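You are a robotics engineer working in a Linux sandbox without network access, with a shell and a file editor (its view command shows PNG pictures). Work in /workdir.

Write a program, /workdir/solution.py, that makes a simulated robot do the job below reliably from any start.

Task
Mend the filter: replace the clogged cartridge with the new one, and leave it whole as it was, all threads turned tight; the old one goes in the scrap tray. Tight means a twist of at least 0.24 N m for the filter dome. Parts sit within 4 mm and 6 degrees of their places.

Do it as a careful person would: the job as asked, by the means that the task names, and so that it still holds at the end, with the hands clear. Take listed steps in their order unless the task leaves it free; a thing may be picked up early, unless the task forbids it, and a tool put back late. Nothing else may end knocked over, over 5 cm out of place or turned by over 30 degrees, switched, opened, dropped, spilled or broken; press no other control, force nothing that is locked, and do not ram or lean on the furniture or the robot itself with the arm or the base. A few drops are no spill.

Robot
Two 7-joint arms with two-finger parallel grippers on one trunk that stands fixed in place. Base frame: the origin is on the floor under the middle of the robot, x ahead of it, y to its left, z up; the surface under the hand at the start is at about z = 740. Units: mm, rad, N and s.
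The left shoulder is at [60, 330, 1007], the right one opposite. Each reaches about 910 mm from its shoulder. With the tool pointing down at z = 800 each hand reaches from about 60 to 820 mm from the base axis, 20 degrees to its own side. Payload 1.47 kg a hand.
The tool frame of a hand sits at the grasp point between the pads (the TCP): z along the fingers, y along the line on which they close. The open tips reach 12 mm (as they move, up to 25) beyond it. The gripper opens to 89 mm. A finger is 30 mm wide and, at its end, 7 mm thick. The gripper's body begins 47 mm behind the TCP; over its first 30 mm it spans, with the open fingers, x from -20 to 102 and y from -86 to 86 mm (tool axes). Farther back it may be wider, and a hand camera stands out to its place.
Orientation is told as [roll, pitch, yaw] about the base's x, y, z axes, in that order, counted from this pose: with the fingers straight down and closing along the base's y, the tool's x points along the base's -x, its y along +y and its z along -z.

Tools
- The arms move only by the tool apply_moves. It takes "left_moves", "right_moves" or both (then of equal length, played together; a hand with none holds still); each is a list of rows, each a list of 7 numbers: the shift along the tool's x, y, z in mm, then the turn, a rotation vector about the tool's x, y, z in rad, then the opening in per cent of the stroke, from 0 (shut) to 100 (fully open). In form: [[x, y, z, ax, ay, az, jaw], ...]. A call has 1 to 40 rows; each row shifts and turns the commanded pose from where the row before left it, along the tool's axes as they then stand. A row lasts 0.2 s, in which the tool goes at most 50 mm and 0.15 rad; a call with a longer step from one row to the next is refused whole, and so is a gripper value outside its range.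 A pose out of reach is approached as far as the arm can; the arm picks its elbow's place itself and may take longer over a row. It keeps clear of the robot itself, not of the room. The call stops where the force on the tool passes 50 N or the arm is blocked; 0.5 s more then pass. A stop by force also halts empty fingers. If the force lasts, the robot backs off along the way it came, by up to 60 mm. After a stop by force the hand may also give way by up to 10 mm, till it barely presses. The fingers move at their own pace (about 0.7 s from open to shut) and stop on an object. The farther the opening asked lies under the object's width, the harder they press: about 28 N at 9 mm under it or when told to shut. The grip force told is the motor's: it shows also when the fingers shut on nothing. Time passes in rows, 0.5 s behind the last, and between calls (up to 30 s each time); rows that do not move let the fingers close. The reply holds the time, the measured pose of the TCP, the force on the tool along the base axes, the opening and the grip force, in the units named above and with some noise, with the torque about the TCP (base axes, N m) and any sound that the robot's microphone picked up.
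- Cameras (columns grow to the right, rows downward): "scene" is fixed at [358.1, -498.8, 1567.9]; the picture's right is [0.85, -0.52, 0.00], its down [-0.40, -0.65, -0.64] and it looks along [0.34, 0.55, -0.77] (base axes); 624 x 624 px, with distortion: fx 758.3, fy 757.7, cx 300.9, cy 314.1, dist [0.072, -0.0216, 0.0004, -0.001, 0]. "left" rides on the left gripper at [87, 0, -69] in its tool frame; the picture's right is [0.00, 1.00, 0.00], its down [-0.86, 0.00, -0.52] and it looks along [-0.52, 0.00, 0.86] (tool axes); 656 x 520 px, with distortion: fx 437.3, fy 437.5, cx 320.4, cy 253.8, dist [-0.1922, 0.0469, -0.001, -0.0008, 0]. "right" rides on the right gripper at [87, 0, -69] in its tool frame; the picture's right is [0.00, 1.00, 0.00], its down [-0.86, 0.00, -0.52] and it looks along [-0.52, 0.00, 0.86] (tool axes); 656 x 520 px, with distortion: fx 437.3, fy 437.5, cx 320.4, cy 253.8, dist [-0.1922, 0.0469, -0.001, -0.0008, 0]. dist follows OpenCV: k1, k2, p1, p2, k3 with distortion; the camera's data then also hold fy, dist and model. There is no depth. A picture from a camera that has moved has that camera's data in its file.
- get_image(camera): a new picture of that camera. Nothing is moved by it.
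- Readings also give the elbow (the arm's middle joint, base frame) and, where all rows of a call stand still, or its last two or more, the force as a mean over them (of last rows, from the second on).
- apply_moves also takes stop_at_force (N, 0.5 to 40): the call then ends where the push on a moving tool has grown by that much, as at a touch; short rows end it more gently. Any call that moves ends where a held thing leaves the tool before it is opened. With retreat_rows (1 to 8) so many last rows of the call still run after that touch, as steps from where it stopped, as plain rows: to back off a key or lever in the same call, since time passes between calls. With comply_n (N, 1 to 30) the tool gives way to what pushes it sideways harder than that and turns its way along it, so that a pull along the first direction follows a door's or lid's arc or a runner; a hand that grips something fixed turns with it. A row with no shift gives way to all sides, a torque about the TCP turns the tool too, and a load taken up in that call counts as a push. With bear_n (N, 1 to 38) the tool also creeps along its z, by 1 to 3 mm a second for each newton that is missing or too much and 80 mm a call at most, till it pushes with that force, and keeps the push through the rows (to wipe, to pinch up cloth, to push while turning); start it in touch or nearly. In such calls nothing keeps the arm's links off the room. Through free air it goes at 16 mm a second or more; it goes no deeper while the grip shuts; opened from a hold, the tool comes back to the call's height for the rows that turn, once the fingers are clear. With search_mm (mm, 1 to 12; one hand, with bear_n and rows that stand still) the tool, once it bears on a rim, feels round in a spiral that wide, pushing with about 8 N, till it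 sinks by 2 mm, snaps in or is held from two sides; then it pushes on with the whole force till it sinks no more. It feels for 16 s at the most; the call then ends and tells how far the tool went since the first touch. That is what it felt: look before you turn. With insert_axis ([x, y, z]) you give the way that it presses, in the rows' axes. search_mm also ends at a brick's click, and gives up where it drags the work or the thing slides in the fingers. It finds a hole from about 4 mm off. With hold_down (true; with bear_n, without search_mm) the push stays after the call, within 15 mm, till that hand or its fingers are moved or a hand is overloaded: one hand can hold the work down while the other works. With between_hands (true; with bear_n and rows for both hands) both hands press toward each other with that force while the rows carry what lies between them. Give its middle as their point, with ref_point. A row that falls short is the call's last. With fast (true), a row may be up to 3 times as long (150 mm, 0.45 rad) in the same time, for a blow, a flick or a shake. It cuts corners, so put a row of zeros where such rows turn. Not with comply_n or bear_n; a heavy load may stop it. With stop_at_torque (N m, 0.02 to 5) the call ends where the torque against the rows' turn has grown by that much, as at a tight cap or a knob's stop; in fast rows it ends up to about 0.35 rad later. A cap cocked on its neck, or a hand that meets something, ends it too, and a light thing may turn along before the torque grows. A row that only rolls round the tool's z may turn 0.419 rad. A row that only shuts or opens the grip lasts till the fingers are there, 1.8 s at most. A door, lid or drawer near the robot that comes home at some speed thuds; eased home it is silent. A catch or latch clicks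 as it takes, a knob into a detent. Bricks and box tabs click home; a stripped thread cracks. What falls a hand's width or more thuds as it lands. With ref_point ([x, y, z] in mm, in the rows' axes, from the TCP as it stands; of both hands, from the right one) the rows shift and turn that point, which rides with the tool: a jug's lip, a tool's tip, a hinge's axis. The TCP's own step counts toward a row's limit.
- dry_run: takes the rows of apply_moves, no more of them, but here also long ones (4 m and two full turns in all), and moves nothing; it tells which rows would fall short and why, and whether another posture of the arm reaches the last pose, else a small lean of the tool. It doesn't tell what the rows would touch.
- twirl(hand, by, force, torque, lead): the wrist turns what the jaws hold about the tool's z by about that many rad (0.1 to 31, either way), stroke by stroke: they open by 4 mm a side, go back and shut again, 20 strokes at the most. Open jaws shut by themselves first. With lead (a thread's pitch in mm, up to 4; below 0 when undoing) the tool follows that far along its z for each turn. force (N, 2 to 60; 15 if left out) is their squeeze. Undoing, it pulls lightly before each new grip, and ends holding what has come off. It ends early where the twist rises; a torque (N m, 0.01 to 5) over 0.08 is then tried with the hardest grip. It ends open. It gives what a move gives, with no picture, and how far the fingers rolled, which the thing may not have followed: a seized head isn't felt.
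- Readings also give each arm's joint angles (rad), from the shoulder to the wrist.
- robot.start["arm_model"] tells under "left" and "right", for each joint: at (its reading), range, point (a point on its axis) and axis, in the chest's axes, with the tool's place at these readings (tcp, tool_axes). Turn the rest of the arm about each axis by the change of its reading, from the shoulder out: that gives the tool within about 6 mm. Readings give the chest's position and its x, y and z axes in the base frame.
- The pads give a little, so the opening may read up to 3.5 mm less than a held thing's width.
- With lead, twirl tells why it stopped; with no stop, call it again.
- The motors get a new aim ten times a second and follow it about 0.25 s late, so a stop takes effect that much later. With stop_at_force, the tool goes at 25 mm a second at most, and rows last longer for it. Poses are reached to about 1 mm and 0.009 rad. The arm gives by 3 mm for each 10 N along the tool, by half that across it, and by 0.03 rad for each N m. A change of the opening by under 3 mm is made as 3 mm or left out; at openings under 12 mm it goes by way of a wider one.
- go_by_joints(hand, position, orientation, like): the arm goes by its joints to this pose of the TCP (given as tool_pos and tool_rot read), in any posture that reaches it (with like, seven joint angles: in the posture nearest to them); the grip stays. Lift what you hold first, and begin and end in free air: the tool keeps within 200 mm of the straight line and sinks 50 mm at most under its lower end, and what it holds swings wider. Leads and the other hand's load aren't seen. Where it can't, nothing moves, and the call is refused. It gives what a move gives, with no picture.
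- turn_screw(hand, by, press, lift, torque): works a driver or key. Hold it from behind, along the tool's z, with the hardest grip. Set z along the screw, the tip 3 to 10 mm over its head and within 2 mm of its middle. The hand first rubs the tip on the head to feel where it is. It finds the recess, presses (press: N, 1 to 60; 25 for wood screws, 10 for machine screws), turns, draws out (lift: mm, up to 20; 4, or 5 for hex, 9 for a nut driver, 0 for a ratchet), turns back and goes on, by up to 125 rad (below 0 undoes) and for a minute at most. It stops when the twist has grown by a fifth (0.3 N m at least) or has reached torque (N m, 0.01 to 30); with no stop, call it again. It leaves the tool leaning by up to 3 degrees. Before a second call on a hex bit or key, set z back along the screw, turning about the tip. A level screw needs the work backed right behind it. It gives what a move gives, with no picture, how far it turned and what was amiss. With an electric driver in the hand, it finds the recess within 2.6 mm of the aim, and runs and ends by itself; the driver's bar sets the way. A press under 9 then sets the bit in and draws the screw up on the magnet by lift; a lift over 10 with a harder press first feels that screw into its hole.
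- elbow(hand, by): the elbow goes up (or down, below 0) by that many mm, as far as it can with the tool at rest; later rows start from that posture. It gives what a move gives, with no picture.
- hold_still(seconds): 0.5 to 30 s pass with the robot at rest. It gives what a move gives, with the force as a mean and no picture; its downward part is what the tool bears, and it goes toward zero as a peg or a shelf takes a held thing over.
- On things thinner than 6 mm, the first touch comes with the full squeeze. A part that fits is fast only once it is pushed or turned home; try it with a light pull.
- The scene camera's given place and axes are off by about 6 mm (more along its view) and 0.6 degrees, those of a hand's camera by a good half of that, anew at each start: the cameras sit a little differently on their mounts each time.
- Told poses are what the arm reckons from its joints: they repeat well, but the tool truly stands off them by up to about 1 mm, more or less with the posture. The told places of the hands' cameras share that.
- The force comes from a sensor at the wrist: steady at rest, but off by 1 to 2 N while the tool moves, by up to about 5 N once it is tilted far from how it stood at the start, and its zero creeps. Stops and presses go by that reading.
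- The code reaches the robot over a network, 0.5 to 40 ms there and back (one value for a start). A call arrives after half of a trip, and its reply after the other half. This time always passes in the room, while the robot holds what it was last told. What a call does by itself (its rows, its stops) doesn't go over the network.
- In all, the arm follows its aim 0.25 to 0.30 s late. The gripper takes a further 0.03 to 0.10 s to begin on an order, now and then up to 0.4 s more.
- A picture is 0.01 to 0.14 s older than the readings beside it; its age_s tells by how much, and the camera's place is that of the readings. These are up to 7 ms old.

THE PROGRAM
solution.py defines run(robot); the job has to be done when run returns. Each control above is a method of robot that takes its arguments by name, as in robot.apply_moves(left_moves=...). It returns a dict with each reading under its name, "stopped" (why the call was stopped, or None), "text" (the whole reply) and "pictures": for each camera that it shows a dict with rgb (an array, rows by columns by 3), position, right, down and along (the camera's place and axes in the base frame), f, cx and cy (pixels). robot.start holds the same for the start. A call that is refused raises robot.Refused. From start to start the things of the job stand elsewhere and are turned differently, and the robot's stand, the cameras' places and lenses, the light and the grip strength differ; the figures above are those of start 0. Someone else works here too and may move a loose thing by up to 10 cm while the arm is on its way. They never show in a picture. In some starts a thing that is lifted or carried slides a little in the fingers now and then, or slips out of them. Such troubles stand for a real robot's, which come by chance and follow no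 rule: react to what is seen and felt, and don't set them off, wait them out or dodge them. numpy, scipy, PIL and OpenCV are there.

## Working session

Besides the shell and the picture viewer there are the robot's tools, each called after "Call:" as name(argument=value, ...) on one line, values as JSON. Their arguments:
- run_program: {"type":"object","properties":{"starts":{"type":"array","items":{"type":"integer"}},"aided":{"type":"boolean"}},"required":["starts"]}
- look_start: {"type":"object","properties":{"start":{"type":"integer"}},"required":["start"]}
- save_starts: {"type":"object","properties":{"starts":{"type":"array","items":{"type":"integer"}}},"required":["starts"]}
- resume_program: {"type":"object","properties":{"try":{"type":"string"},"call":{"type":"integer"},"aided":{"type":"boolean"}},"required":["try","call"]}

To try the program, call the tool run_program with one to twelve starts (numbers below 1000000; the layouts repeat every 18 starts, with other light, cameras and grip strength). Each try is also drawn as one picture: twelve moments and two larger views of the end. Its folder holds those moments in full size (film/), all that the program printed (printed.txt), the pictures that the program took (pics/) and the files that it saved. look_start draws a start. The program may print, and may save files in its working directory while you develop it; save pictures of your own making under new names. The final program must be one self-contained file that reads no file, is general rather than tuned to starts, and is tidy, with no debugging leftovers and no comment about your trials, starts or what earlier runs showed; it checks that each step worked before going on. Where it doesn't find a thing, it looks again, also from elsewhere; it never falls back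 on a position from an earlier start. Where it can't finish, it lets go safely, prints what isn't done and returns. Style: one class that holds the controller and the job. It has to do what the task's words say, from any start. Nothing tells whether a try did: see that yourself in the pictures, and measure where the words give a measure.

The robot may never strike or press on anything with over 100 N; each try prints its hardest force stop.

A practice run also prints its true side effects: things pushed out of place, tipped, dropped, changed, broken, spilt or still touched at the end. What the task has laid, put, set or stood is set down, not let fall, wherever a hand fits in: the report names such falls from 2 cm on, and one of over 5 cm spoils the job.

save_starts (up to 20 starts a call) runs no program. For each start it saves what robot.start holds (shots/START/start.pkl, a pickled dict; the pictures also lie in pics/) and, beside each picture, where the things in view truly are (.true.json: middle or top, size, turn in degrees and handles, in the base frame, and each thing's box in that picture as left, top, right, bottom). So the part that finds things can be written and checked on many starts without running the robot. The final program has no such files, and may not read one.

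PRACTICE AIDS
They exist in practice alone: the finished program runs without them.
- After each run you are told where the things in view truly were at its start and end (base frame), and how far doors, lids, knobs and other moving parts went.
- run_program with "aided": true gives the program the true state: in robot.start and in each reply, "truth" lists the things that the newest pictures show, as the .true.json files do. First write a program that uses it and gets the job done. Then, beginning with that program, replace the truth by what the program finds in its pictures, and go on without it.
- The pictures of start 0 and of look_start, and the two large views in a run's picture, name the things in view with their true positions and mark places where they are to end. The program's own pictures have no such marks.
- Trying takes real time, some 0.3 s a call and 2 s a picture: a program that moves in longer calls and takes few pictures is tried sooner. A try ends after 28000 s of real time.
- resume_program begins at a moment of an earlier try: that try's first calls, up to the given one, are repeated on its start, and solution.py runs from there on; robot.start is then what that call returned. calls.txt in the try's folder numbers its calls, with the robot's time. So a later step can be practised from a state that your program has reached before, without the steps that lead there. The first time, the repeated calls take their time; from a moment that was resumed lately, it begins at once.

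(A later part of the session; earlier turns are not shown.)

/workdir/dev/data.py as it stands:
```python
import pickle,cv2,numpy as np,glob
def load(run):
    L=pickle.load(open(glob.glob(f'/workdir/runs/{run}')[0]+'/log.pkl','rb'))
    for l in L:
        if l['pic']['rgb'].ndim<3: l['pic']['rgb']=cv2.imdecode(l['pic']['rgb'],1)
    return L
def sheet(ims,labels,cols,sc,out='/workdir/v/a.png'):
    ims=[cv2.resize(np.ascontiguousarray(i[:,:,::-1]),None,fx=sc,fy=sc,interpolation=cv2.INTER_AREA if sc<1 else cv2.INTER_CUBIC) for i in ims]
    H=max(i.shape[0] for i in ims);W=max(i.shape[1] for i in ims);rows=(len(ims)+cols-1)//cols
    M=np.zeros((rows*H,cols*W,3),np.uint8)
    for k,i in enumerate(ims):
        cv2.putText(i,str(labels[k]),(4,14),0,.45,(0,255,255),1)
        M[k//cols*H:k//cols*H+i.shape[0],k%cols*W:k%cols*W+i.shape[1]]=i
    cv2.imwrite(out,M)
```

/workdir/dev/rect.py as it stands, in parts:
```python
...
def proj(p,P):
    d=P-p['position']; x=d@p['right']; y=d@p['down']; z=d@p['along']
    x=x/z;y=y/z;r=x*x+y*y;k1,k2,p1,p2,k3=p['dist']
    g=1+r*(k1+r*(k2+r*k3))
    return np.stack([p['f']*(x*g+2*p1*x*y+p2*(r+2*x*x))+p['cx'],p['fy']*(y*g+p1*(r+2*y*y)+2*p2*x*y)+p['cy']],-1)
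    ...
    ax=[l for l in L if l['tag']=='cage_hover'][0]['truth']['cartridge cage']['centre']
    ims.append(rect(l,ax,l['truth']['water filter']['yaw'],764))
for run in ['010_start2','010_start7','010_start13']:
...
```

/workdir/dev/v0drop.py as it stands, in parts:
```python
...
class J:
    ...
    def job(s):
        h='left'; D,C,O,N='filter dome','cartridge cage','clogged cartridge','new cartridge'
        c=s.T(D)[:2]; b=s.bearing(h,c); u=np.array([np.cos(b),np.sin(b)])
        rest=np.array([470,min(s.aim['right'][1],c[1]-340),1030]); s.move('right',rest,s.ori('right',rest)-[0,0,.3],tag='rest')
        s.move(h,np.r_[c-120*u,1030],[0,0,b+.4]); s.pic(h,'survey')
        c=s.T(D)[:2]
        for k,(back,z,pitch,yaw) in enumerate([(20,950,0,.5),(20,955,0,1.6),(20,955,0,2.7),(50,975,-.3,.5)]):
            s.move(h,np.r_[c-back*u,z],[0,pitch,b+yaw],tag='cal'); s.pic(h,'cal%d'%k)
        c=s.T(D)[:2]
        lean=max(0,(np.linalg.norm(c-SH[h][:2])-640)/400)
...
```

View /workdir/v/a.png

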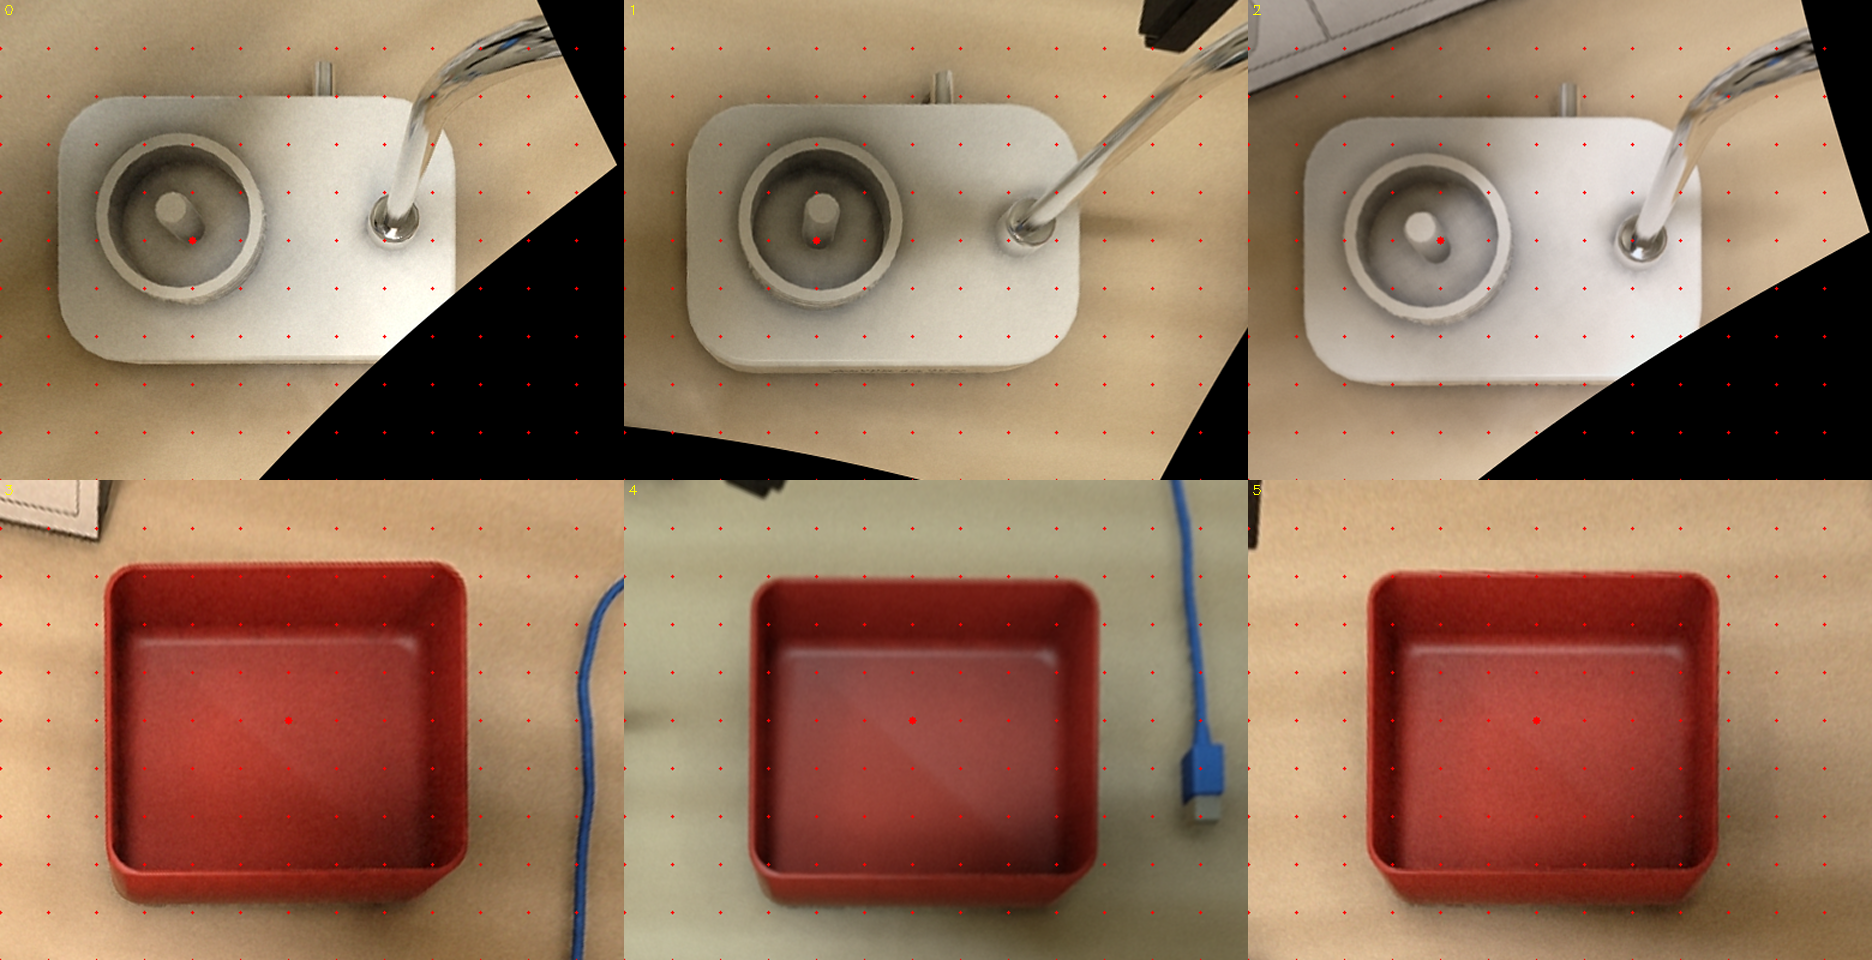

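```bash
cd /workdir/dev && cat > vis.py <<'E'
from functools import lru_cache

import cv2
import numpy as np
from scipy.spatial.transform import Rotation

TABLE = 740.0
UP = np.array([0.0, 0.0, 1.0])
BLUE, BROWN, RED, PALE, LATTICE, PLEATS, WOOD, ANY = range(8)


def cartridge(paper):
    return [(0, 8, 7, 20, BLUE), (8, 92, 7, 19.5, paper), (92, 100, 7, 20, BLUE)]


# Every thing is a stack of pieces: (bottom, top, bore, radius, look), in mm from its foot.
# A piece with three more numbers is a rounded rectangle: (middle x, half x, half y) of its core.
SHAPES = {
    "dome": [(0, 17, 32.5, 36, BLUE), (17, 125, 0, 35.5, ANY), (125, 131, 0, 36, BLUE),
             (133, 153, 0, 18.5, BLUE)],
    "cage": [(0, 8, 22.5, 25.5, PALE), (8, 91, 0, 25, LATTICE), (91, 101, 7.5, 25.5, PALE)],
    "stopper": [(0, 16, 0, 6.7, BLUE), (16, 28, 0, 14, BLUE)],
    "old cartridge": cartridge(BROWN),
    "new cartridge": cartridge(PLEATS),
    "base": [(0, 24, 0, 24, PALE, 27.5, 58.5, 31), (24, 38, 27, 31, PALE), (24, 48, 0, 5.5, PALE)],
    "tray": [(0, 40, 0, 12, RED, 0, 63, 53)],
}


def unit(vectors):
    return vectors / (np.linalg.norm(vectors, axis=-1, keepdims=True) + 1e-9)


def ramp(values, zero, one):
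    return np.clip((values - zero) / (one - zero), 0, 1)


def turn(vector):
    return Rotation.from_rotvec(vector).as_matrix()


def frame(origin, rotation=np.eye(3)):
    pose = np.eye(4)
    pose[:3, :3], pose[:3, 3] = rotation, origin
    return pose


def carry(pose, points):
    return points @ pose[:3, :3].T + pose[:3, 3]


def tilt_of(pose):
    return np.arccos(np.clip(pose[2, 2], -1, 1))


def height_of(name):
    return max(piece[1] for piece in SHAPES[name])


def middle_of(name, pose):
    return carry(pose, UP * height_of(name) / 2)


def project(view, points):
    """Pixels of points of the base frame."""
    local = (points - view["camera"][:3, 3]) @ view["camera"][:3, :3]
    depth = np.maximum(local[..., 2], 1.0)
    x, y = local[..., 0] / depth, local[..., 1] / depth
    k1, k2, p1, p2, k3 = view["dist"]
    r2 = np.minimum(x * x + y * y, 2.0)
    gain = 1 + r2 * (k1 + r2 * (k2 + r2 * k3))
    bent = np.stack([x * gain + 2 * p1 * x * y + p2 * (r2 + 2 * x * x),
                     y * gain + 2 * p2 * x * y + p1 * (r2 + 2 * y * y)], -1)
    return bent * view["focal"] + view["centre"]


def sample(image, pixels):
    """Interpolated values at pixels; zero outside the picture."""
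    flat = pixels.reshape(-1, 2).astype(np.float32)
    padded = np.resize(flat, (len(flat) // 512 + 1, 512, 2))
    values = cv2.remap(image, padded, None, cv2.INTER_LINEAR)
    return values.reshape(-1, *image.shape[2:])[:len(flat)].reshape(*pixels.shape[:-1], *image.shape[2:])


def chroma(rgb):
    """Red over blue and red over green, as logarithms: nearly free of the brightness."""
    logs = np.log(cv2.GaussianBlur(rgb.astype(np.float32), (0, 0), 1.2) + 6)
    return logs[..., :1] - logs[..., [2, 1]]


def make_view(picture, mount, wood, tool=None, gap=0.0):
    """A picture with its corrected camera and a map for every look; wood is the table's chroma."""
    rgb = picture["rgb"].astype(np.float32)
    told = frame(picture["position"], np.transpose([picture[k] for k in ("right", "down", "along")]))
    view = {"told": told, "camera": told @ mount, "dist": picture["dist"],
            "focal": np.array([picture["f"], picture["fy"]]), "centre": np.array([picture["cx"], picture["cy"]])}
    warmth, redness = np.moveaxis(chroma(rgb) - wood, -1, 0)
    light = cv2.GaussianBlur(rgb.mean(2), (0, 0), 1.0)
    blue, red = ramp(warmth, -0.35, -0.55), ramp(redness, 0.55, 0.75)
    brown = ramp(redness, 0.1, 0.2) * (1 - red)
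    pale = ramp(warmth, -0.07, -0.15) * (1 - blue)
    lattice = ramp(np.sqrt(np.abs(cv2.cornerMinEigenVal(np.log(light + 20), 21))), 0.02, 0.05) * (1 - blue)
    pleats = (1 - blue) * (1 - brown) * (1 - red)
    table = pleats * (1 - pale) * ramp(light, 35, 55)
    view["looks"] = np.float32([blue, brown, red, pale, lattice, pleats, table])
    view["colour"] = np.dstack([cv2.GaussianBlur(rgb, (0, 0), 0.7), warmth]).astype(np.float32)
    view["clear"] = np.pad(np.ones((rgb.shape[0] - 8, rgb.shape[1] - 8), np.float32), 4)
    for side in (-1, 1) if tool is not None else ():
        corners = [(x, side * (gap / 2 + y), z) for x in (-17, 17)
                   for y, z in ((-1, tip_of(gap) + 1), (10, tip_of(gap) + 1), (-1, -50), (45, -50))]
        pixels = project(view, carry(tool, np.array(corners)))
        cv2.fillConvexPoly(view["clear"], cv2.convexHull(pixels.round().astype(np.int32)), 0)
    return view


def tip_of(gap):
    """How far the fingertips reach beyond the TCP at this opening."""
    return 25 - 13 * (gap / 89) ** 2.3


def girth(piece, count):
    """Points round a piece at height zero and the outward directions there."""
    angles = (np.arange(count) + 0.5) * 2 * np.pi / count
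    out = np.c_[np.cos(angles), np.sin(angles), np.zeros(count)]
    if len(piece) == 5:
        return piece[3] * out, out
    middle, half = np.array([piece[5], 0, 0]), np.array([*piece[6:], 0])
    rays = out * (half + piece[3]) * 1.2
    core = np.clip(rays, -half, half)
    out = unit(rays - core)
    return middle + core + piece[3] * out, out


@lru_cache(None)
def edge_table(name):
    """Points that may show as edges; per row: place, outward, end (-1, 1, 0 on a wall), bare, blue, bore."""
    rows = []
    for piece in SHAPES[name]:
        bottom, top, bore, radius, look = piece[:5]
        points, out = girth(piece, 48 if len(piece) == 5 else 96)
        step = 1 if radius > 10 else 3
        for z, end in ((bottom, -1), (top, 1)):
            bare = not any(other[(1 - end) // 2] == z and other[3] > radius - 3 for other in SHAPES[name])
            if look == BLUE and (bare or radius > 10) or look in (PALE, RED):
                rows += [(*p + z * UP, *o, end, bare, look == BLUE, 0) for p, o in zip(points[::step], out[::step])]
            if bore and bare:
                rows += [(*bore * o + z * UP, *-o, end, 1, 0, 1) for o in out[::1 if bore > 10 else 2]]
        if len(piece) == 5 and look != ANY:
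            rows += [(*p + z * UP, *o, 0, 0, look == BLUE, 0)
                     for z in np.arange(bottom + 2, top - 1, 3.0) for p, o in zip(points, out)]
    return np.array(rows, float)


def hidden(points, eye, name, pose):
    """Which points the thing hides from the eye."""
    inverse = np.linalg.inv(pose)
    start = carry(inverse, points)
    ray = carry(inverse, eye) - start + 1e-6
    result = np.zeros(len(points), bool)
    for bottom, top, bore, radius, *_ in (piece for piece in SHAPES[name] if len(piece) == 5):
        ends = np.sort((np.array([[bottom + 0.3], [top - 0.3]]) - start[:, 2]) / ray[:, 2], 0).clip(0, 1)
        nearest = np.clip(-(start * ray)[:, :2].sum(1) / (ray[:, :2] ** 2).sum(1), *ends)
        spans = np.linalg.norm(start[:, :2] + np.vstack([ends, nearest])[..., None] * ray[:, :2], axis=-1)
        result |= (ends[1] > ends[0]) & (spans[2] < radius - 0.6) & (spans.max(0) > bore + 0.6)
    return result


def match_edges(view, name, pose, others, reach):
    """For each edge point in view: its place on the thing, the normal, the edge found and its strength."""
    table = edge_table(name)
    points, out, (end, bare, blue, bore) = table[:, :3], table[:, 3:6], table[:, 6:].T
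    eye = view["camera"][:3, 3]
    sight = carry(np.linalg.inv(pose), eye) - points
    facing = (unit(sight[:, :2]) * out[:, :2]).sum(1)
    wall, face = facing > 0, (end * sight[:, 2] > 0) & (bare > 0)
    keep = np.where(end == 0, np.abs(facing) < 0.066, np.where(bore > 0, face, wall != face))
    if name in ("base", "tray"):
        keep = (keep | face) & (end > 0)
    points, out, end, blue, wall = (column[keep] for column in (points, out, end, blue, wall))
    along = np.where(end[:, None] == 0, UP, np.cross(UP, out))
    inward = np.where((wall & (end != 0))[:, None], -end[:, None] * UP, -out)
    world = carry(pose, points)
    pixels = project(view, world)
    tangent = unit(project(view, carry(pose, points + along)) - pixels)
    normal = tangent[:, ::-1] * [1, -1]
    normal *= -np.sign((normal * (project(view, carry(pose, points + inward)) - pixels)).sum(1))[:, None]
    seen = sample(view["clear"], pixels) > 0.9
    for other, place in [(name, pose), *others]:
        seen &= ~hidden(world, eye, other, place)
    points, pixels, tangent, normal, blue = (column[seen] for column in (points, pixels, tangent, normal, blue))
    if len(points) < 12:
        return np.zeros((0, 3)), np.zeros((0, 2)), np.zeros((0, 2)), np.zeros(0)
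    steps = np.arange(-reach - 3, reach + 4)
    line = pixels[:, None] + steps[:, None] * normal[:, None]
    profile = sum(sample(view["colour"], line + shift * tangent[:, None]) for shift in (-1.5, 0, 1.5)) / 3
    slope = np.linalg.norm(profile[:, 3:-1, :3] - profile[:, 1:-3, :3], axis=2)
    strength = (slope / (profile[:, 2:-2, :3].mean(2) + 40))[:, 1:-1]
    inside, outside = profile[:, :-6, 3], profile[:, 6:, 3]
    strength *= np.where(blue[:, None] > 0, ramp(outside - inside, 0.05, 0.25) * ramp(inside, -0.2, -0.4), 1)
    strength *= (slope[:, 1:-1] >= slope[:, :-2]) & (slope[:, 1:-1] >= slope[:, 2:])
    best = np.argmax(np.sqrt(strength) * (1 - 0.5 * (steps[3:-3] / reach) ** 2), 1)
    index = np.arange(len(points))
    before, peak, after = (slope[index, best + k] for k in range(3))
    offset = steps[3:-3][best] + np.clip((after - before) / (2 * (2 * peak - before - after) + 1e-6), -0.5, 0.5)
    return points, normal, pixels + offset[:, None] * normal, ramp(strength[index, best], 0.03, 0.12)


def fit(views, name, pose, spread, others=(), mount=None, reaches=(12, 9, 6, 4, 3, 3)):
    """Pull the thing's edges onto those of the pictures; gives the pose and the share of edges that agree.

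    spread is how far the pose may go: across (mm), up (mm), tilt (rad), turn (rad).
    With mount, the camera's place on the hand is fitted too, and that array is updated."""
    middle = middle_of(name, pose)
    scale = np.r_[np.repeat(spread, [2, 1, 2, 1]), [] if mount is None else [4, 4, 6, 0.007, 0.007, 0.007]]

    def placed(state):
        value = state * scale
        if mount is not None:
            mount[:] = frame(value[6:9], turn(value[9:]))
            for view in views:
                view["camera"] = view["told"] @ mount
        return frame(middle + value[:3], turn(value[3:6])) @ frame(-middle) @ pose

    def misses(state):
        place = placed(state)
        return np.concatenate([((project(view, carry(place, points)) - found) * normal).sum(1)
                               for view, (points, normal, found, _) in zip(views, matches)])

    state = np.zeros(len(scale))
    for reach in reaches:
        matches = [match_edges(view, name, placed(state), others, reach) for view in views]
        strength = np.concatenate([match[3] for match in matches])
        if not len(strength):
            return pose, 0.0
        slopes = np.transpose([(misses(state + 1e-3 * step) - misses(state)) / 1e-3 for step in np.eye(len(state))])
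        for softness in (reach / 2, reach / 4):
            miss = misses(state)
            weighted = slopes.T * strength / (1 + (miss / softness) ** 2) / 2.0 ** 2
            state -= np.linalg.solve(weighted @ slopes + np.eye(len(state)), weighted @ miss + state)
    return placed(state), np.mean(strength * np.exp(-(misses(state) / 1.5) ** 2))
E
cat > t1.py <<'E'
from data import *
from vis import *
import time
R0=np.diag([-1.,1,-1])
NM={'dome':'filter dome','cage':'cartridge cage','stopper':'sealing stopper','old cartridge':'clogged cartridge','new cartridge':'new cartridge'}
def tool(l,h=None):
    p=l['pose'][h or l['cam']]; return frame(p[:3],Rotation.from_euler('xyz',p[3:]).as_matrix()@R0)
def wood_of(L,cam):
    v=[]
    for l in [l for l in L if l['cam']==cam][:5]:
        rgb=l['pic']['rgb']; v.append(np.median(chroma(rgb)[rgb.mean(2)>60],0))
    return np.median(v,0)
def view(l,mount,wood):
    c=l['cam']
    return make_view(l['pic'],mount,wood,*(() if c=='scene' else (tool(l),l['gap'][c])))
def true_pose(l,name):
    t=l['truth'][NM[name]]; return frame(np.array(t['centre'])-UP*height_of(name)/2)
def draw(im,v,name,pose,others=(),k=1):
    pts,n,f,s=match_edges(v,name,pose,others,3)
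    for p,q,w in zip(project(v,carry(pose,pts)),f,s):
        good=w*np.exp(-(np.linalg.norm(p-q)/1.5)**2)>.5
        cv2.circle(im,tuple(((p+.5)*k*16-8).round().astype(int)),16,(0,255,0) if good else (255,0,0),-1,cv2.LINE_AA,4)
    c,_=cv2.findContours((v['clear']<.5).astype('u1'),cv2.RETR_LIST,cv2.CHAIN_APPROX_SIMPLE); cv2.drawContours(im,[x*k for x in c],-1,(255,255,0),1)
    return im
def calib(L,idx=range(5),verbose=True):
    wood=wood_of(L,'left'); mount=np.eye(4)
    V=[view(L[i],mount,wood) for i in idx]; p=true_pose(L[0],'dome'); p[2,3]=764
    p2,q=fit(V,'dome',p,(20,.3,.002,1e-4),mount=mount,reaches=(25,20,16,12,9,6,4,3,3))
    if verbose: print(mount[:3,3].round(2),Rotation.from_matrix(mount[:3,:3]).as_rotvec().round(4),(p2-p)[:3,3].round(2),round(q,2))
    return mount,wood,V,p2
RUNS=['010_start%d'%i for i in(2,4,5,7,11,13,15,17)]+['008_start9','008_start1']
if __name__=='__main__':
    for r in RUNS[::-1]:
        L=load(r); t=time.time(); mount,wood,V,p=calib(L)
    print(time.time()-t)
    ims=[draw(cv2.resize(L[i]['pic']['rgb'],None,fx=2,fy=2,interpolation=cv2.INTER_CUBIC),V[i],'dome',p,k=2)[150:900,250:950] for i in (0,1,4)]
    sheet(ims,range(3),3,.9)
E
python3 t1.py
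```

```text
[-0.02  4.87 -0.33] [ 0.0048 -0.0016  0.0017] [ 0.02 -0.25  0.04] 0.46
[-1.79 -6.85 -4.69] [-0.0238 -0.0038  0.0009] [ 3.48 -3.04  0.09] 0.34
[3.47 3.53 5.09] [ 0.0014 -0.0009 -0.0001] [-0.18 -0.3  -0.05] 0.41
[-1.83 -2.94 -4.06] [-0.0029  0.0039 -0.0052] [-1.53 -0.28 -0.08] 0.39
[-2.55  0.5   3.49] [ 0.0023 -0.0059 -0.0016] [-0.98 -0.94  0.  ] 0.41
[1.4  1.77 0.46] [ 0.0066  0.0018 -0.0057] [-0.16 -0.94 -0.01] 0.39
[-0.39  0.55 -0.49] [ 0.0116 -0.0039 -0.0022] [ 0.24 -1.54 -0.02] 0.41
[-1.13  4.96 12.01] [ 0.0011  0.0026 -0.0005] [0.34 0.78 0.04] 0.39
[-2.4   1.74 -2.15] [ 0.0009  0.0039 -0.0006] [-0.69  0.94  0.01] 0.38
[ 2.77 -1.57  0.67] [ 0.0101  0.004  -0.0031] [0.54 1.61 0.  ] 0.4
0.32733654975891113
```

View /workdir/v/a.png

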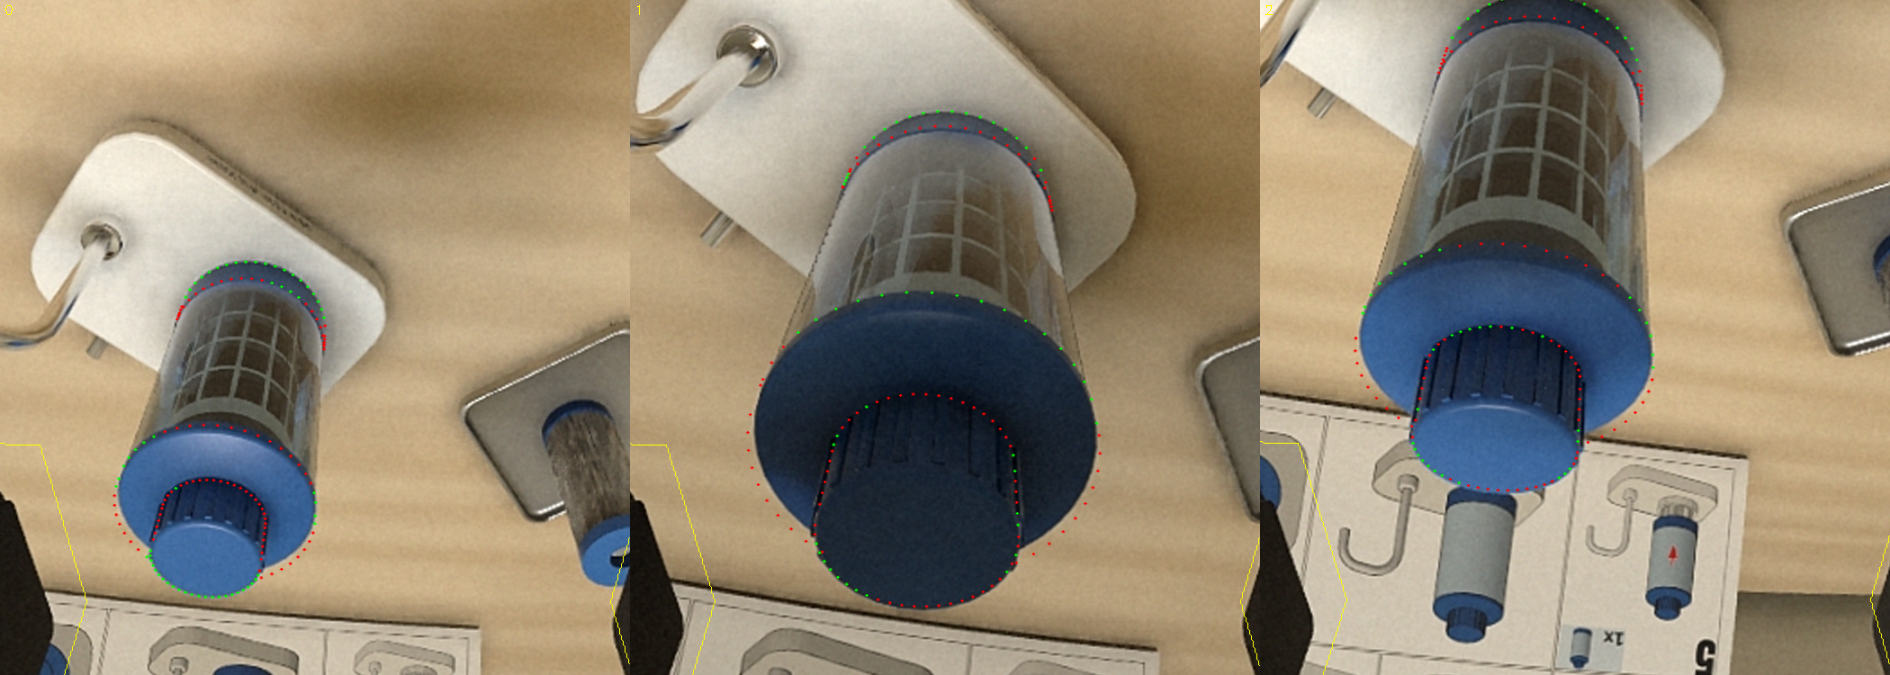

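```bash
cd /workdir/dev && cat > t2.py <<'E'
from t1 import *
def lying(c,tilt,az): return turn(tilt*np.array([-np.sin(az),np.cos(az),0]))
def best_pose(V,l,name,others=()):
    t=l['truth'][NM[name]]; best=None
    for az in np.arange(0,6.28,.26):
        p=frame(t['centre'],lying(0,np.radians(t['tilt']),az))@frame(-UP*height_of(name)/2)
        p,q=fit(V,name,p,(3,2,.15,.2),others,reaches=(12,8,5,3))
        if best is None or q>best[1]: best=(p,q)
    return best
if __name__=='__main__':
  ims=[];lab=[]
  for run,name,tag in [('012_start28','dome','cage'),('012_start30','dome','dome'),('012_start28','cage','cage'),('012_start24','cage','cage'),('012_start28','new cartridge','new'),('012_start24','old cartridge','clogged')]:
    L=load(run); mount,wood,V,p=calib(L,[i for i,l in enumerate(L) if l['tag'][:3] in('sur','cal')])
    ls=[l for l in L if l['tag'].startswith('close') and tag in l['tag']]; V=[view(l,mount,wood) for l in ls]
    p,q=best_pose(V,ls[0],name)
    k=int(np.argmin([abs(unit(v['camera'][:3,3]-middle_of(name,p))@p[:3,2]) for v in V])); v=V[k]
    side=unit(np.cross(p[:3,2],v['camera'][:3,3]-p[:3,3]))
    Z,S=np.meshgrid(np.arange(-15,165,.2),np.arange(-42,42,.2))
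    uv=project(v,p[:3,3]+Z[...,None]*p[:3,2]+S[...,None]*side).astype('f4'); im=cv2.remap(ls[k]['pic']['rgb'],uv,None,cv2.INTER_CUBIC)
    for z in range(0,165,10):
        for s in range(-40,41,10): cv2.circle(im,((z+15)*5,(s+42)*5),3 if z%50==0 else 1,(255,0,0),-1)
    ims.append(im);lab.append(f'{run} {q:.2f}')
  sheet(ims,lab,2,1)
E
python3 t2.py
```

```text
[-2.85  1.64 -5.83] [ 0.0009 -0.0015 -0.0032] [-0.48 -0.32 -0.05] 0.39
[ 2.17  0.35 -1.08] [ 0.0042 -0.0061 -0.0003] [-0.84  0.58 -0.04] 0.39
[-2.85  1.64 -5.83] [ 0.0009 -0.0015 -0.0032] [-0.48 -0.32 -0.05] 0.39
[ 0.91  0.92 -0.66] [-0.0018 -0.0023 -0.0073] [ 0.06  0.51 -0.01] 0.4
[-2.85  1.64 -5.83] [ 0.0009 -0.0015 -0.0032] [-0.48 -0.32 -0.05] 0.39
[ 0.91  0.92 -0.66] [-0.0018 -0.0023 -0.0073] [ 0.06  0.51 -0.01] 0.4
```

View /workdir/v/a.png

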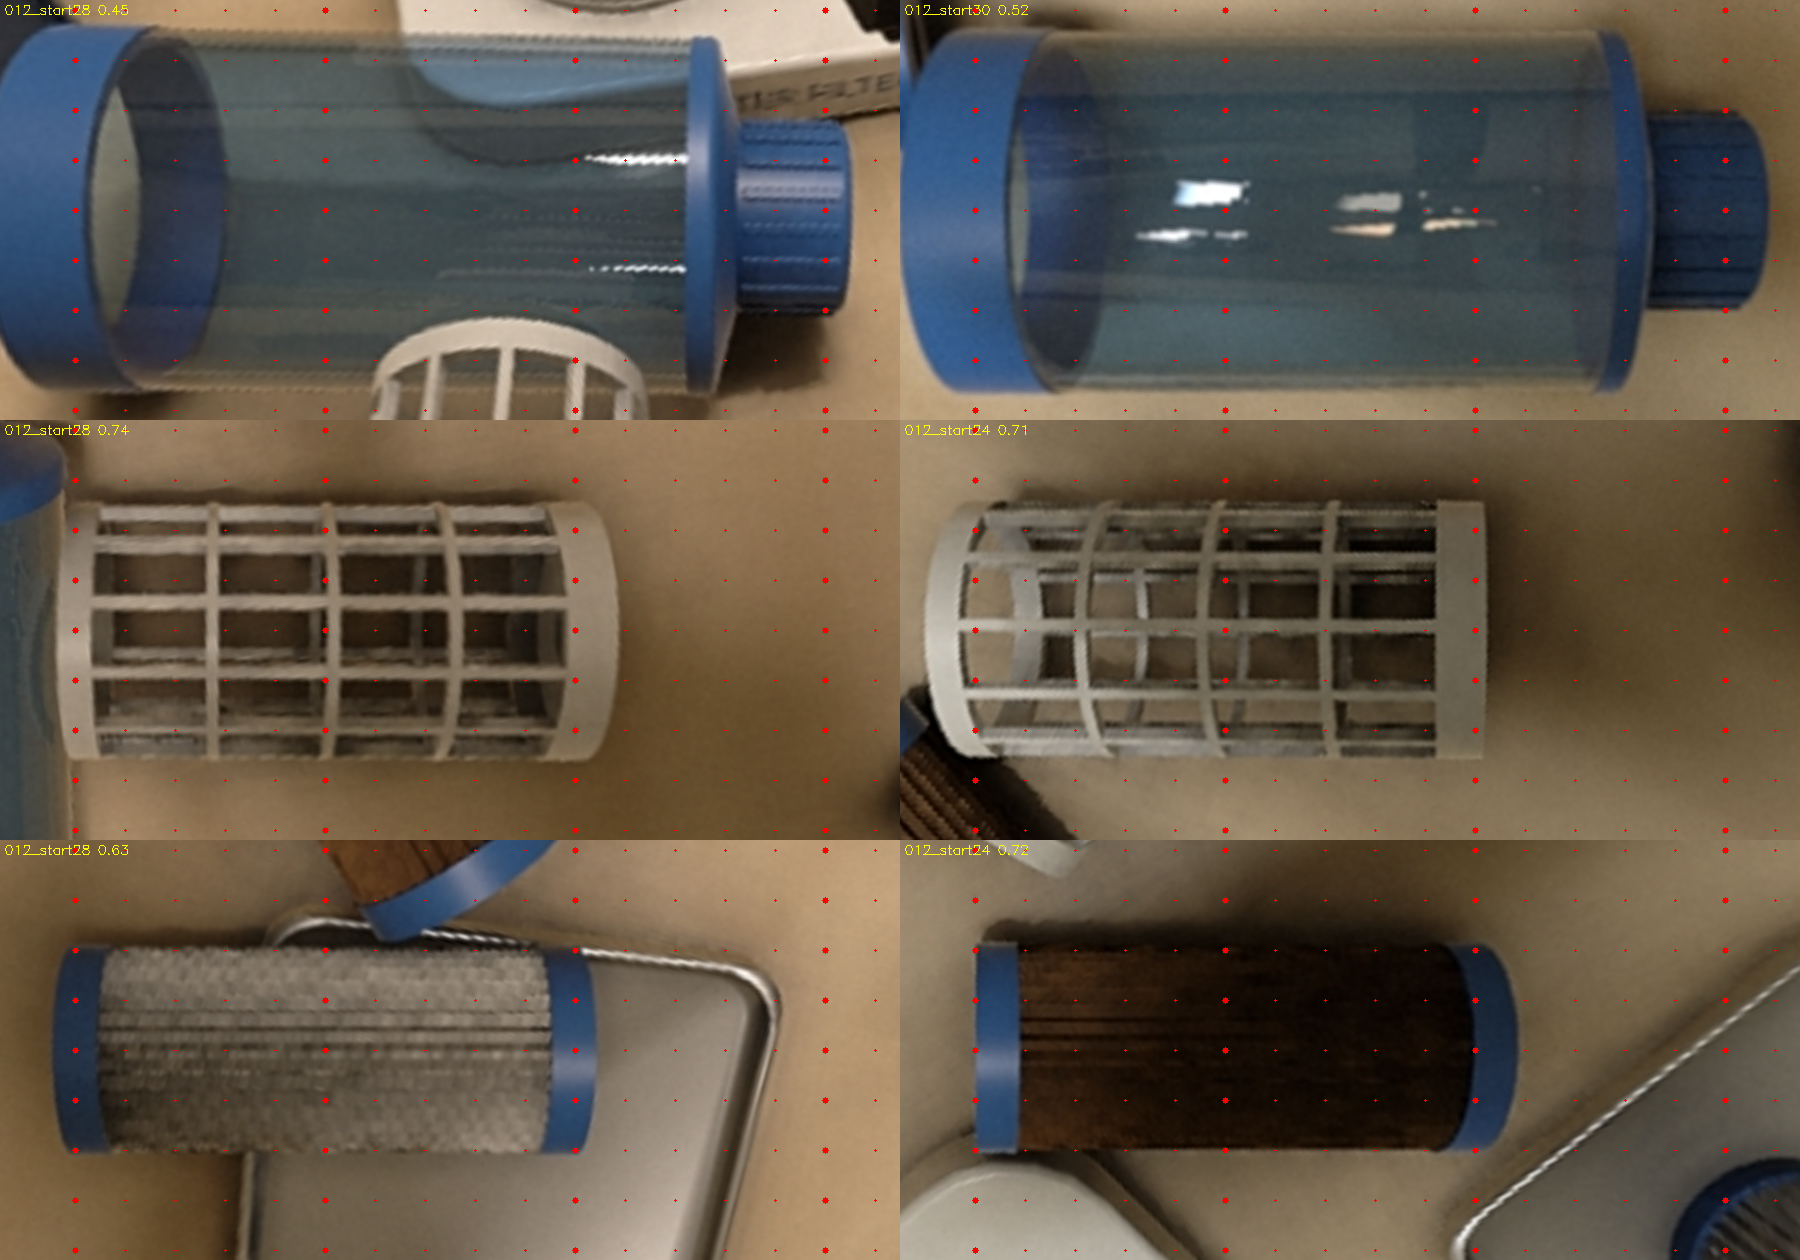

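```bash
cd /workdir/dev && python3 - <<'E'
s=open('vis.py').read()
s=s.replace('''[(0, 8, 7, 20, BLUE), (8, 92, 7, 19.5, paper), (92, 100, 7, 20, BLUE)]''','''[(0, 8, 7, 20.5, BLUE), (8, 92, 7, 20, paper), (92, 100, 7, 20.5, BLUE)]''')
s=s.replace('''[(0, 17, 32.5, 36, BLUE), (17, 125, 0, 35.5, ANY), (125, 131, 0, 36, BLUE),
             (133, 153, 0, 18.5, BLUE)]''','''[(0, 16, 32.5, 36, BLUE), (16, 123, 0, 35.5, ANY), (123, 127, 0, 36, BLUE),
             (127, 153, 0, 19, BLUE)]''')
s=s.replace('''[(0, 8, 22.5, 25.5, PALE), (8, 91, 0, 25, LATTICE), (91, 101, 7.5, 25.5, PALE)]''','''[(0, 6, 22.5, 25.5, PALE), (6, 92, 0, 25, LATTICE), (92, 101, 7.5, 25.5, PALE)]''')
s=s.replace('''            bare = not any(other[(1 - end) // 2] == z and other[3] > radius - 3 for other in SHAPES[name])
            if look == BLUE and (bare or radius > 10) or look in (PALE, RED):
''','''            covers = [other[4] for other in SHAPES[name] if other[(1 - end) // 2] == z and other[3] > radius - 3]
            bare = not covers
            if look in (BLUE, PALE, RED) and look not in covers:
''')
open('vis.py','w').write(s)
E
cat > samples.py <<'E'
from t2 import *
import vis,os
ALL=RUNS+['012_start%d'%i for i in(21,24,26,28,30,32,34,37)]
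KEY={'dome':'dome','dome3':'dome','cage':'cage','cage2':'cage','old':'old cartridge','old2':'old cartridge','new':'new cartridge'}
def base_pose(l):
    t=l['truth']['water filter']; a=np.radians(t['yaw']); R=turn(a*UP)
    return frame(np.r_[t['centre'][:2],740]-R@[46.2,8.5,0],R)
def others_of(l,name):
    o=[]
    for n in NM:
        t=l['truth'].get(NM[n])
        if n!=name and t and t['tilt']<3: o.append((n,true_pose(l,n)))
    if 'water filter' in l['truth'] and name!='base': o.append(('base',base_pose(l)))
    return o
def samples(L):
    "name, picture indexes, pose guess or None, kind"
    S=[('dome',[i for i,l in enumerate(L) if l['tag'][:3] in('sur','cal')],'fixed')]
    S.append(('base',S[0][1],'flat'))
    tags=[l['tag'] for l in L]
    for i,l in enumerate(L):
        t=l['tag']
        if l['cam']!='left': continue
        if '_' in t:
            k,w=t.split('_'); n=KEY[k]; tr=l['truth'].get(NM[n])
            if not tr or tr['tilt']>2 or k=='dome' and w in('hover','pre'): continue
            if w in('hover','pre','parked','in'):
                S.append((n,[i],'fixed'))
                if n=='cage' and l['truth'].get('sealing stopper',{}).get('tilt',9)<2: S.append(('stopper',[i],'fixed'))
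            elif w in('lift','carry','low','side','over') and l['gap']['left']>20: S.append((n,[i],'held'))
        if t in('socket','new_side','old_hover') and 'water filter' in l['truth']: S.append(('base',[i],'flat'))
        if t.startswith('close') and tags.index(t)==i:
            n=[k for k in NM if NM[k]==t[6:]]
            if n and NM[n[0]] in l['truth'] and NM[n[0]] in L[i+1]['truth'] and l['truth'][t[6:]]['centre']==L[i+1]['truth'][t[6:]]['centre']: S.append((n[0],[i,i+1],'loose'))
    return S
SPREAD={'fixed':(5,.4,.003,1e-4),'flat':(5,.3,.001,.05),'held':(5,5,.05,1e-4),'loose':(4,3,.15,.2)}
if __name__=='__main__':
    import scipy.sparse as sp, scipy.sparse.linalg as spl
    D=[]
    for r in ALL:
        L=load(r); S=samples(L); mount,wood,V,p=calib(L,S[0][1],False); views={}
        for n,idx,kind in S:
            for i in idx:
                if i not in views:
                    v=view(L[i],mount,wood); del v['looks']; v['colour']=v['colour'].astype('f2'); v['clear']=v['clear'].astype('u1'); views[i]=v
            l=L[idx[0]]; V=[dict(views[i],colour=views[i]['colour'].astype('f4'),clear=views[i]['clear'].astype('f4')) for i in idx]; o=others_of(l,n)
            if kind=='loose': p0,q=best_pose(V,l,n,o)
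            else: p0=base_pose(l) if n=='base' else true_pose(l,n)
            if kind=='fixed' and n=='dome' and len(idx)>1: p0[2,3]=764
            p,q=fit(V,n,p0,SPREAD[kind],o)
            D.append(dict(run=r,name=n,idx=idx,kind=kind,p0=p0,p=p,q=q,others=o,tag=l['tag'],mount=mount))
        pickle.dump(views,open(f'/tmp/views_{r}.pkl','wb'))
    pickle.dump(D,open('/tmp/D.pkl','wb'))
    for n in SHAPES:
        for k in SPREAD:
            d=[x for x in D if x['name']==n and x['kind']==k]
            if d: print(n,k,len(d),np.percentile([x['q'] for x in d],[0,20,50,80]).round(2),np.std([(x['p']-x['p0'])[:3,3] for x in d],0).round(2))
E
time python3 samples.py; du -sh /tmp/views*|head -3
```

```text
91M	/tmp/views_010_start11.pkl
118M	/tmp/views_010_start13.pkl
109M	/tmp/views_010_start15.pklTraceback (most recent call last):
  File "/workdir/dev/samples.py", line 40, in <module>
    L=load(r); S=samples(L); mount,wood,V,p=calib(L,S[0][1],False); views={}
                 ~~~~~~~^^^
  File "/workdir/dev/samples.py", line 24, in samples
    k,w=t.split('_'); n=KEY[k]; tr=l['truth'].get(NM[n])
                        ~~~^^^
KeyError: 'dome2'

real	0m22.278s
user	0m20.315s
sys	0m1.688s
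```

```bash
cd /workdir/dev && df -h /tmp /workdir | tail -2 && sed -i "s/KEY={'dome':'dome',/KEY={'dome':'dome','dome2':'dome',/" samples.py && time python3 samples.py
```

```text
/dev/vda        252G  3.0G   79G   4% /
/dev/vda        252G  3.0G   79G   4% /Traceback (most recent call last):
  File "/workdir/dev/samples.py", line 40, in <module>
    L=load(r); S=samples(L); mount,wood,V,p=calib(L,S[0][1],False); views={}
                 ~~~~~~~^^^
  File "/workdir/dev/samples.py", line 24, in samples
    k,w=t.split('_'); n=KEY[k]; tr=l['truth'].get(NM[n])
                        ~~~^^^
KeyError: 'dome4'

real	0m20.332s
user	0m19.129s
sys	0m1.058s
```

```bash
cd /workdir/dev && sed -i "s/n=KEY\[k\]/n=KEY[k.rstrip('234')]/" samples.py && time python3 samples.py
```

```text
dome fixed 49 [0.34 0.44 0.5  0.59] [0.93 0.89 0.19]
dome held 57 [0.52 0.57 0.62 0.66] [1.31 1.08 0.34]
dome loose 7 [0.56 0.56 0.58 0.6 ] [0.13 0.3  0.67]
cage fixed 60 [0.44 0.53 0.57 0.62] [0.85 0.9  0.34]
cage held 57 [0.5  0.66 0.74 0.78] [1.02 0.72 0.98]
cage loose 6 [0.58 0.6  0.66 0.77] [0.59 0.27 0.18]
stopper fixed 59 [0.57 0.62 0.69 0.83] [1.03 1.01 0.15]
stopper loose 4 [0.69 0.72 0.75 0.82] [0.17 0.11 0.16]
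old cartridge fixed 26 [0.31 0.36 0.42 0.44] [0.86 0.77 0.45]
old cartridge held 26 [0.69 0.73 0.74 0.77] [0.69 0.82 0.43]
old cartridge loose 8 [0.58 0.62 0.7  0.76] [0.06 0.08 0.2 ]
new cartridge fixed 33 [0.31 0.4  0.45 0.49] [0.82 0.86 0.4 ]
new cartridge held 31 [0.59 0.69 0.71 0.73] [0.64 0.88 0.45]
new cartridge loose 8 [0.45 0.55 0.66 0.7 ] [0.27 0.3  0.22]
base flat 49 [0.   0.   0.37 0.62] [1.39 0.69 0.07]
real	0m54.012s
user	0m52.077s
sys	0m1.606s
```

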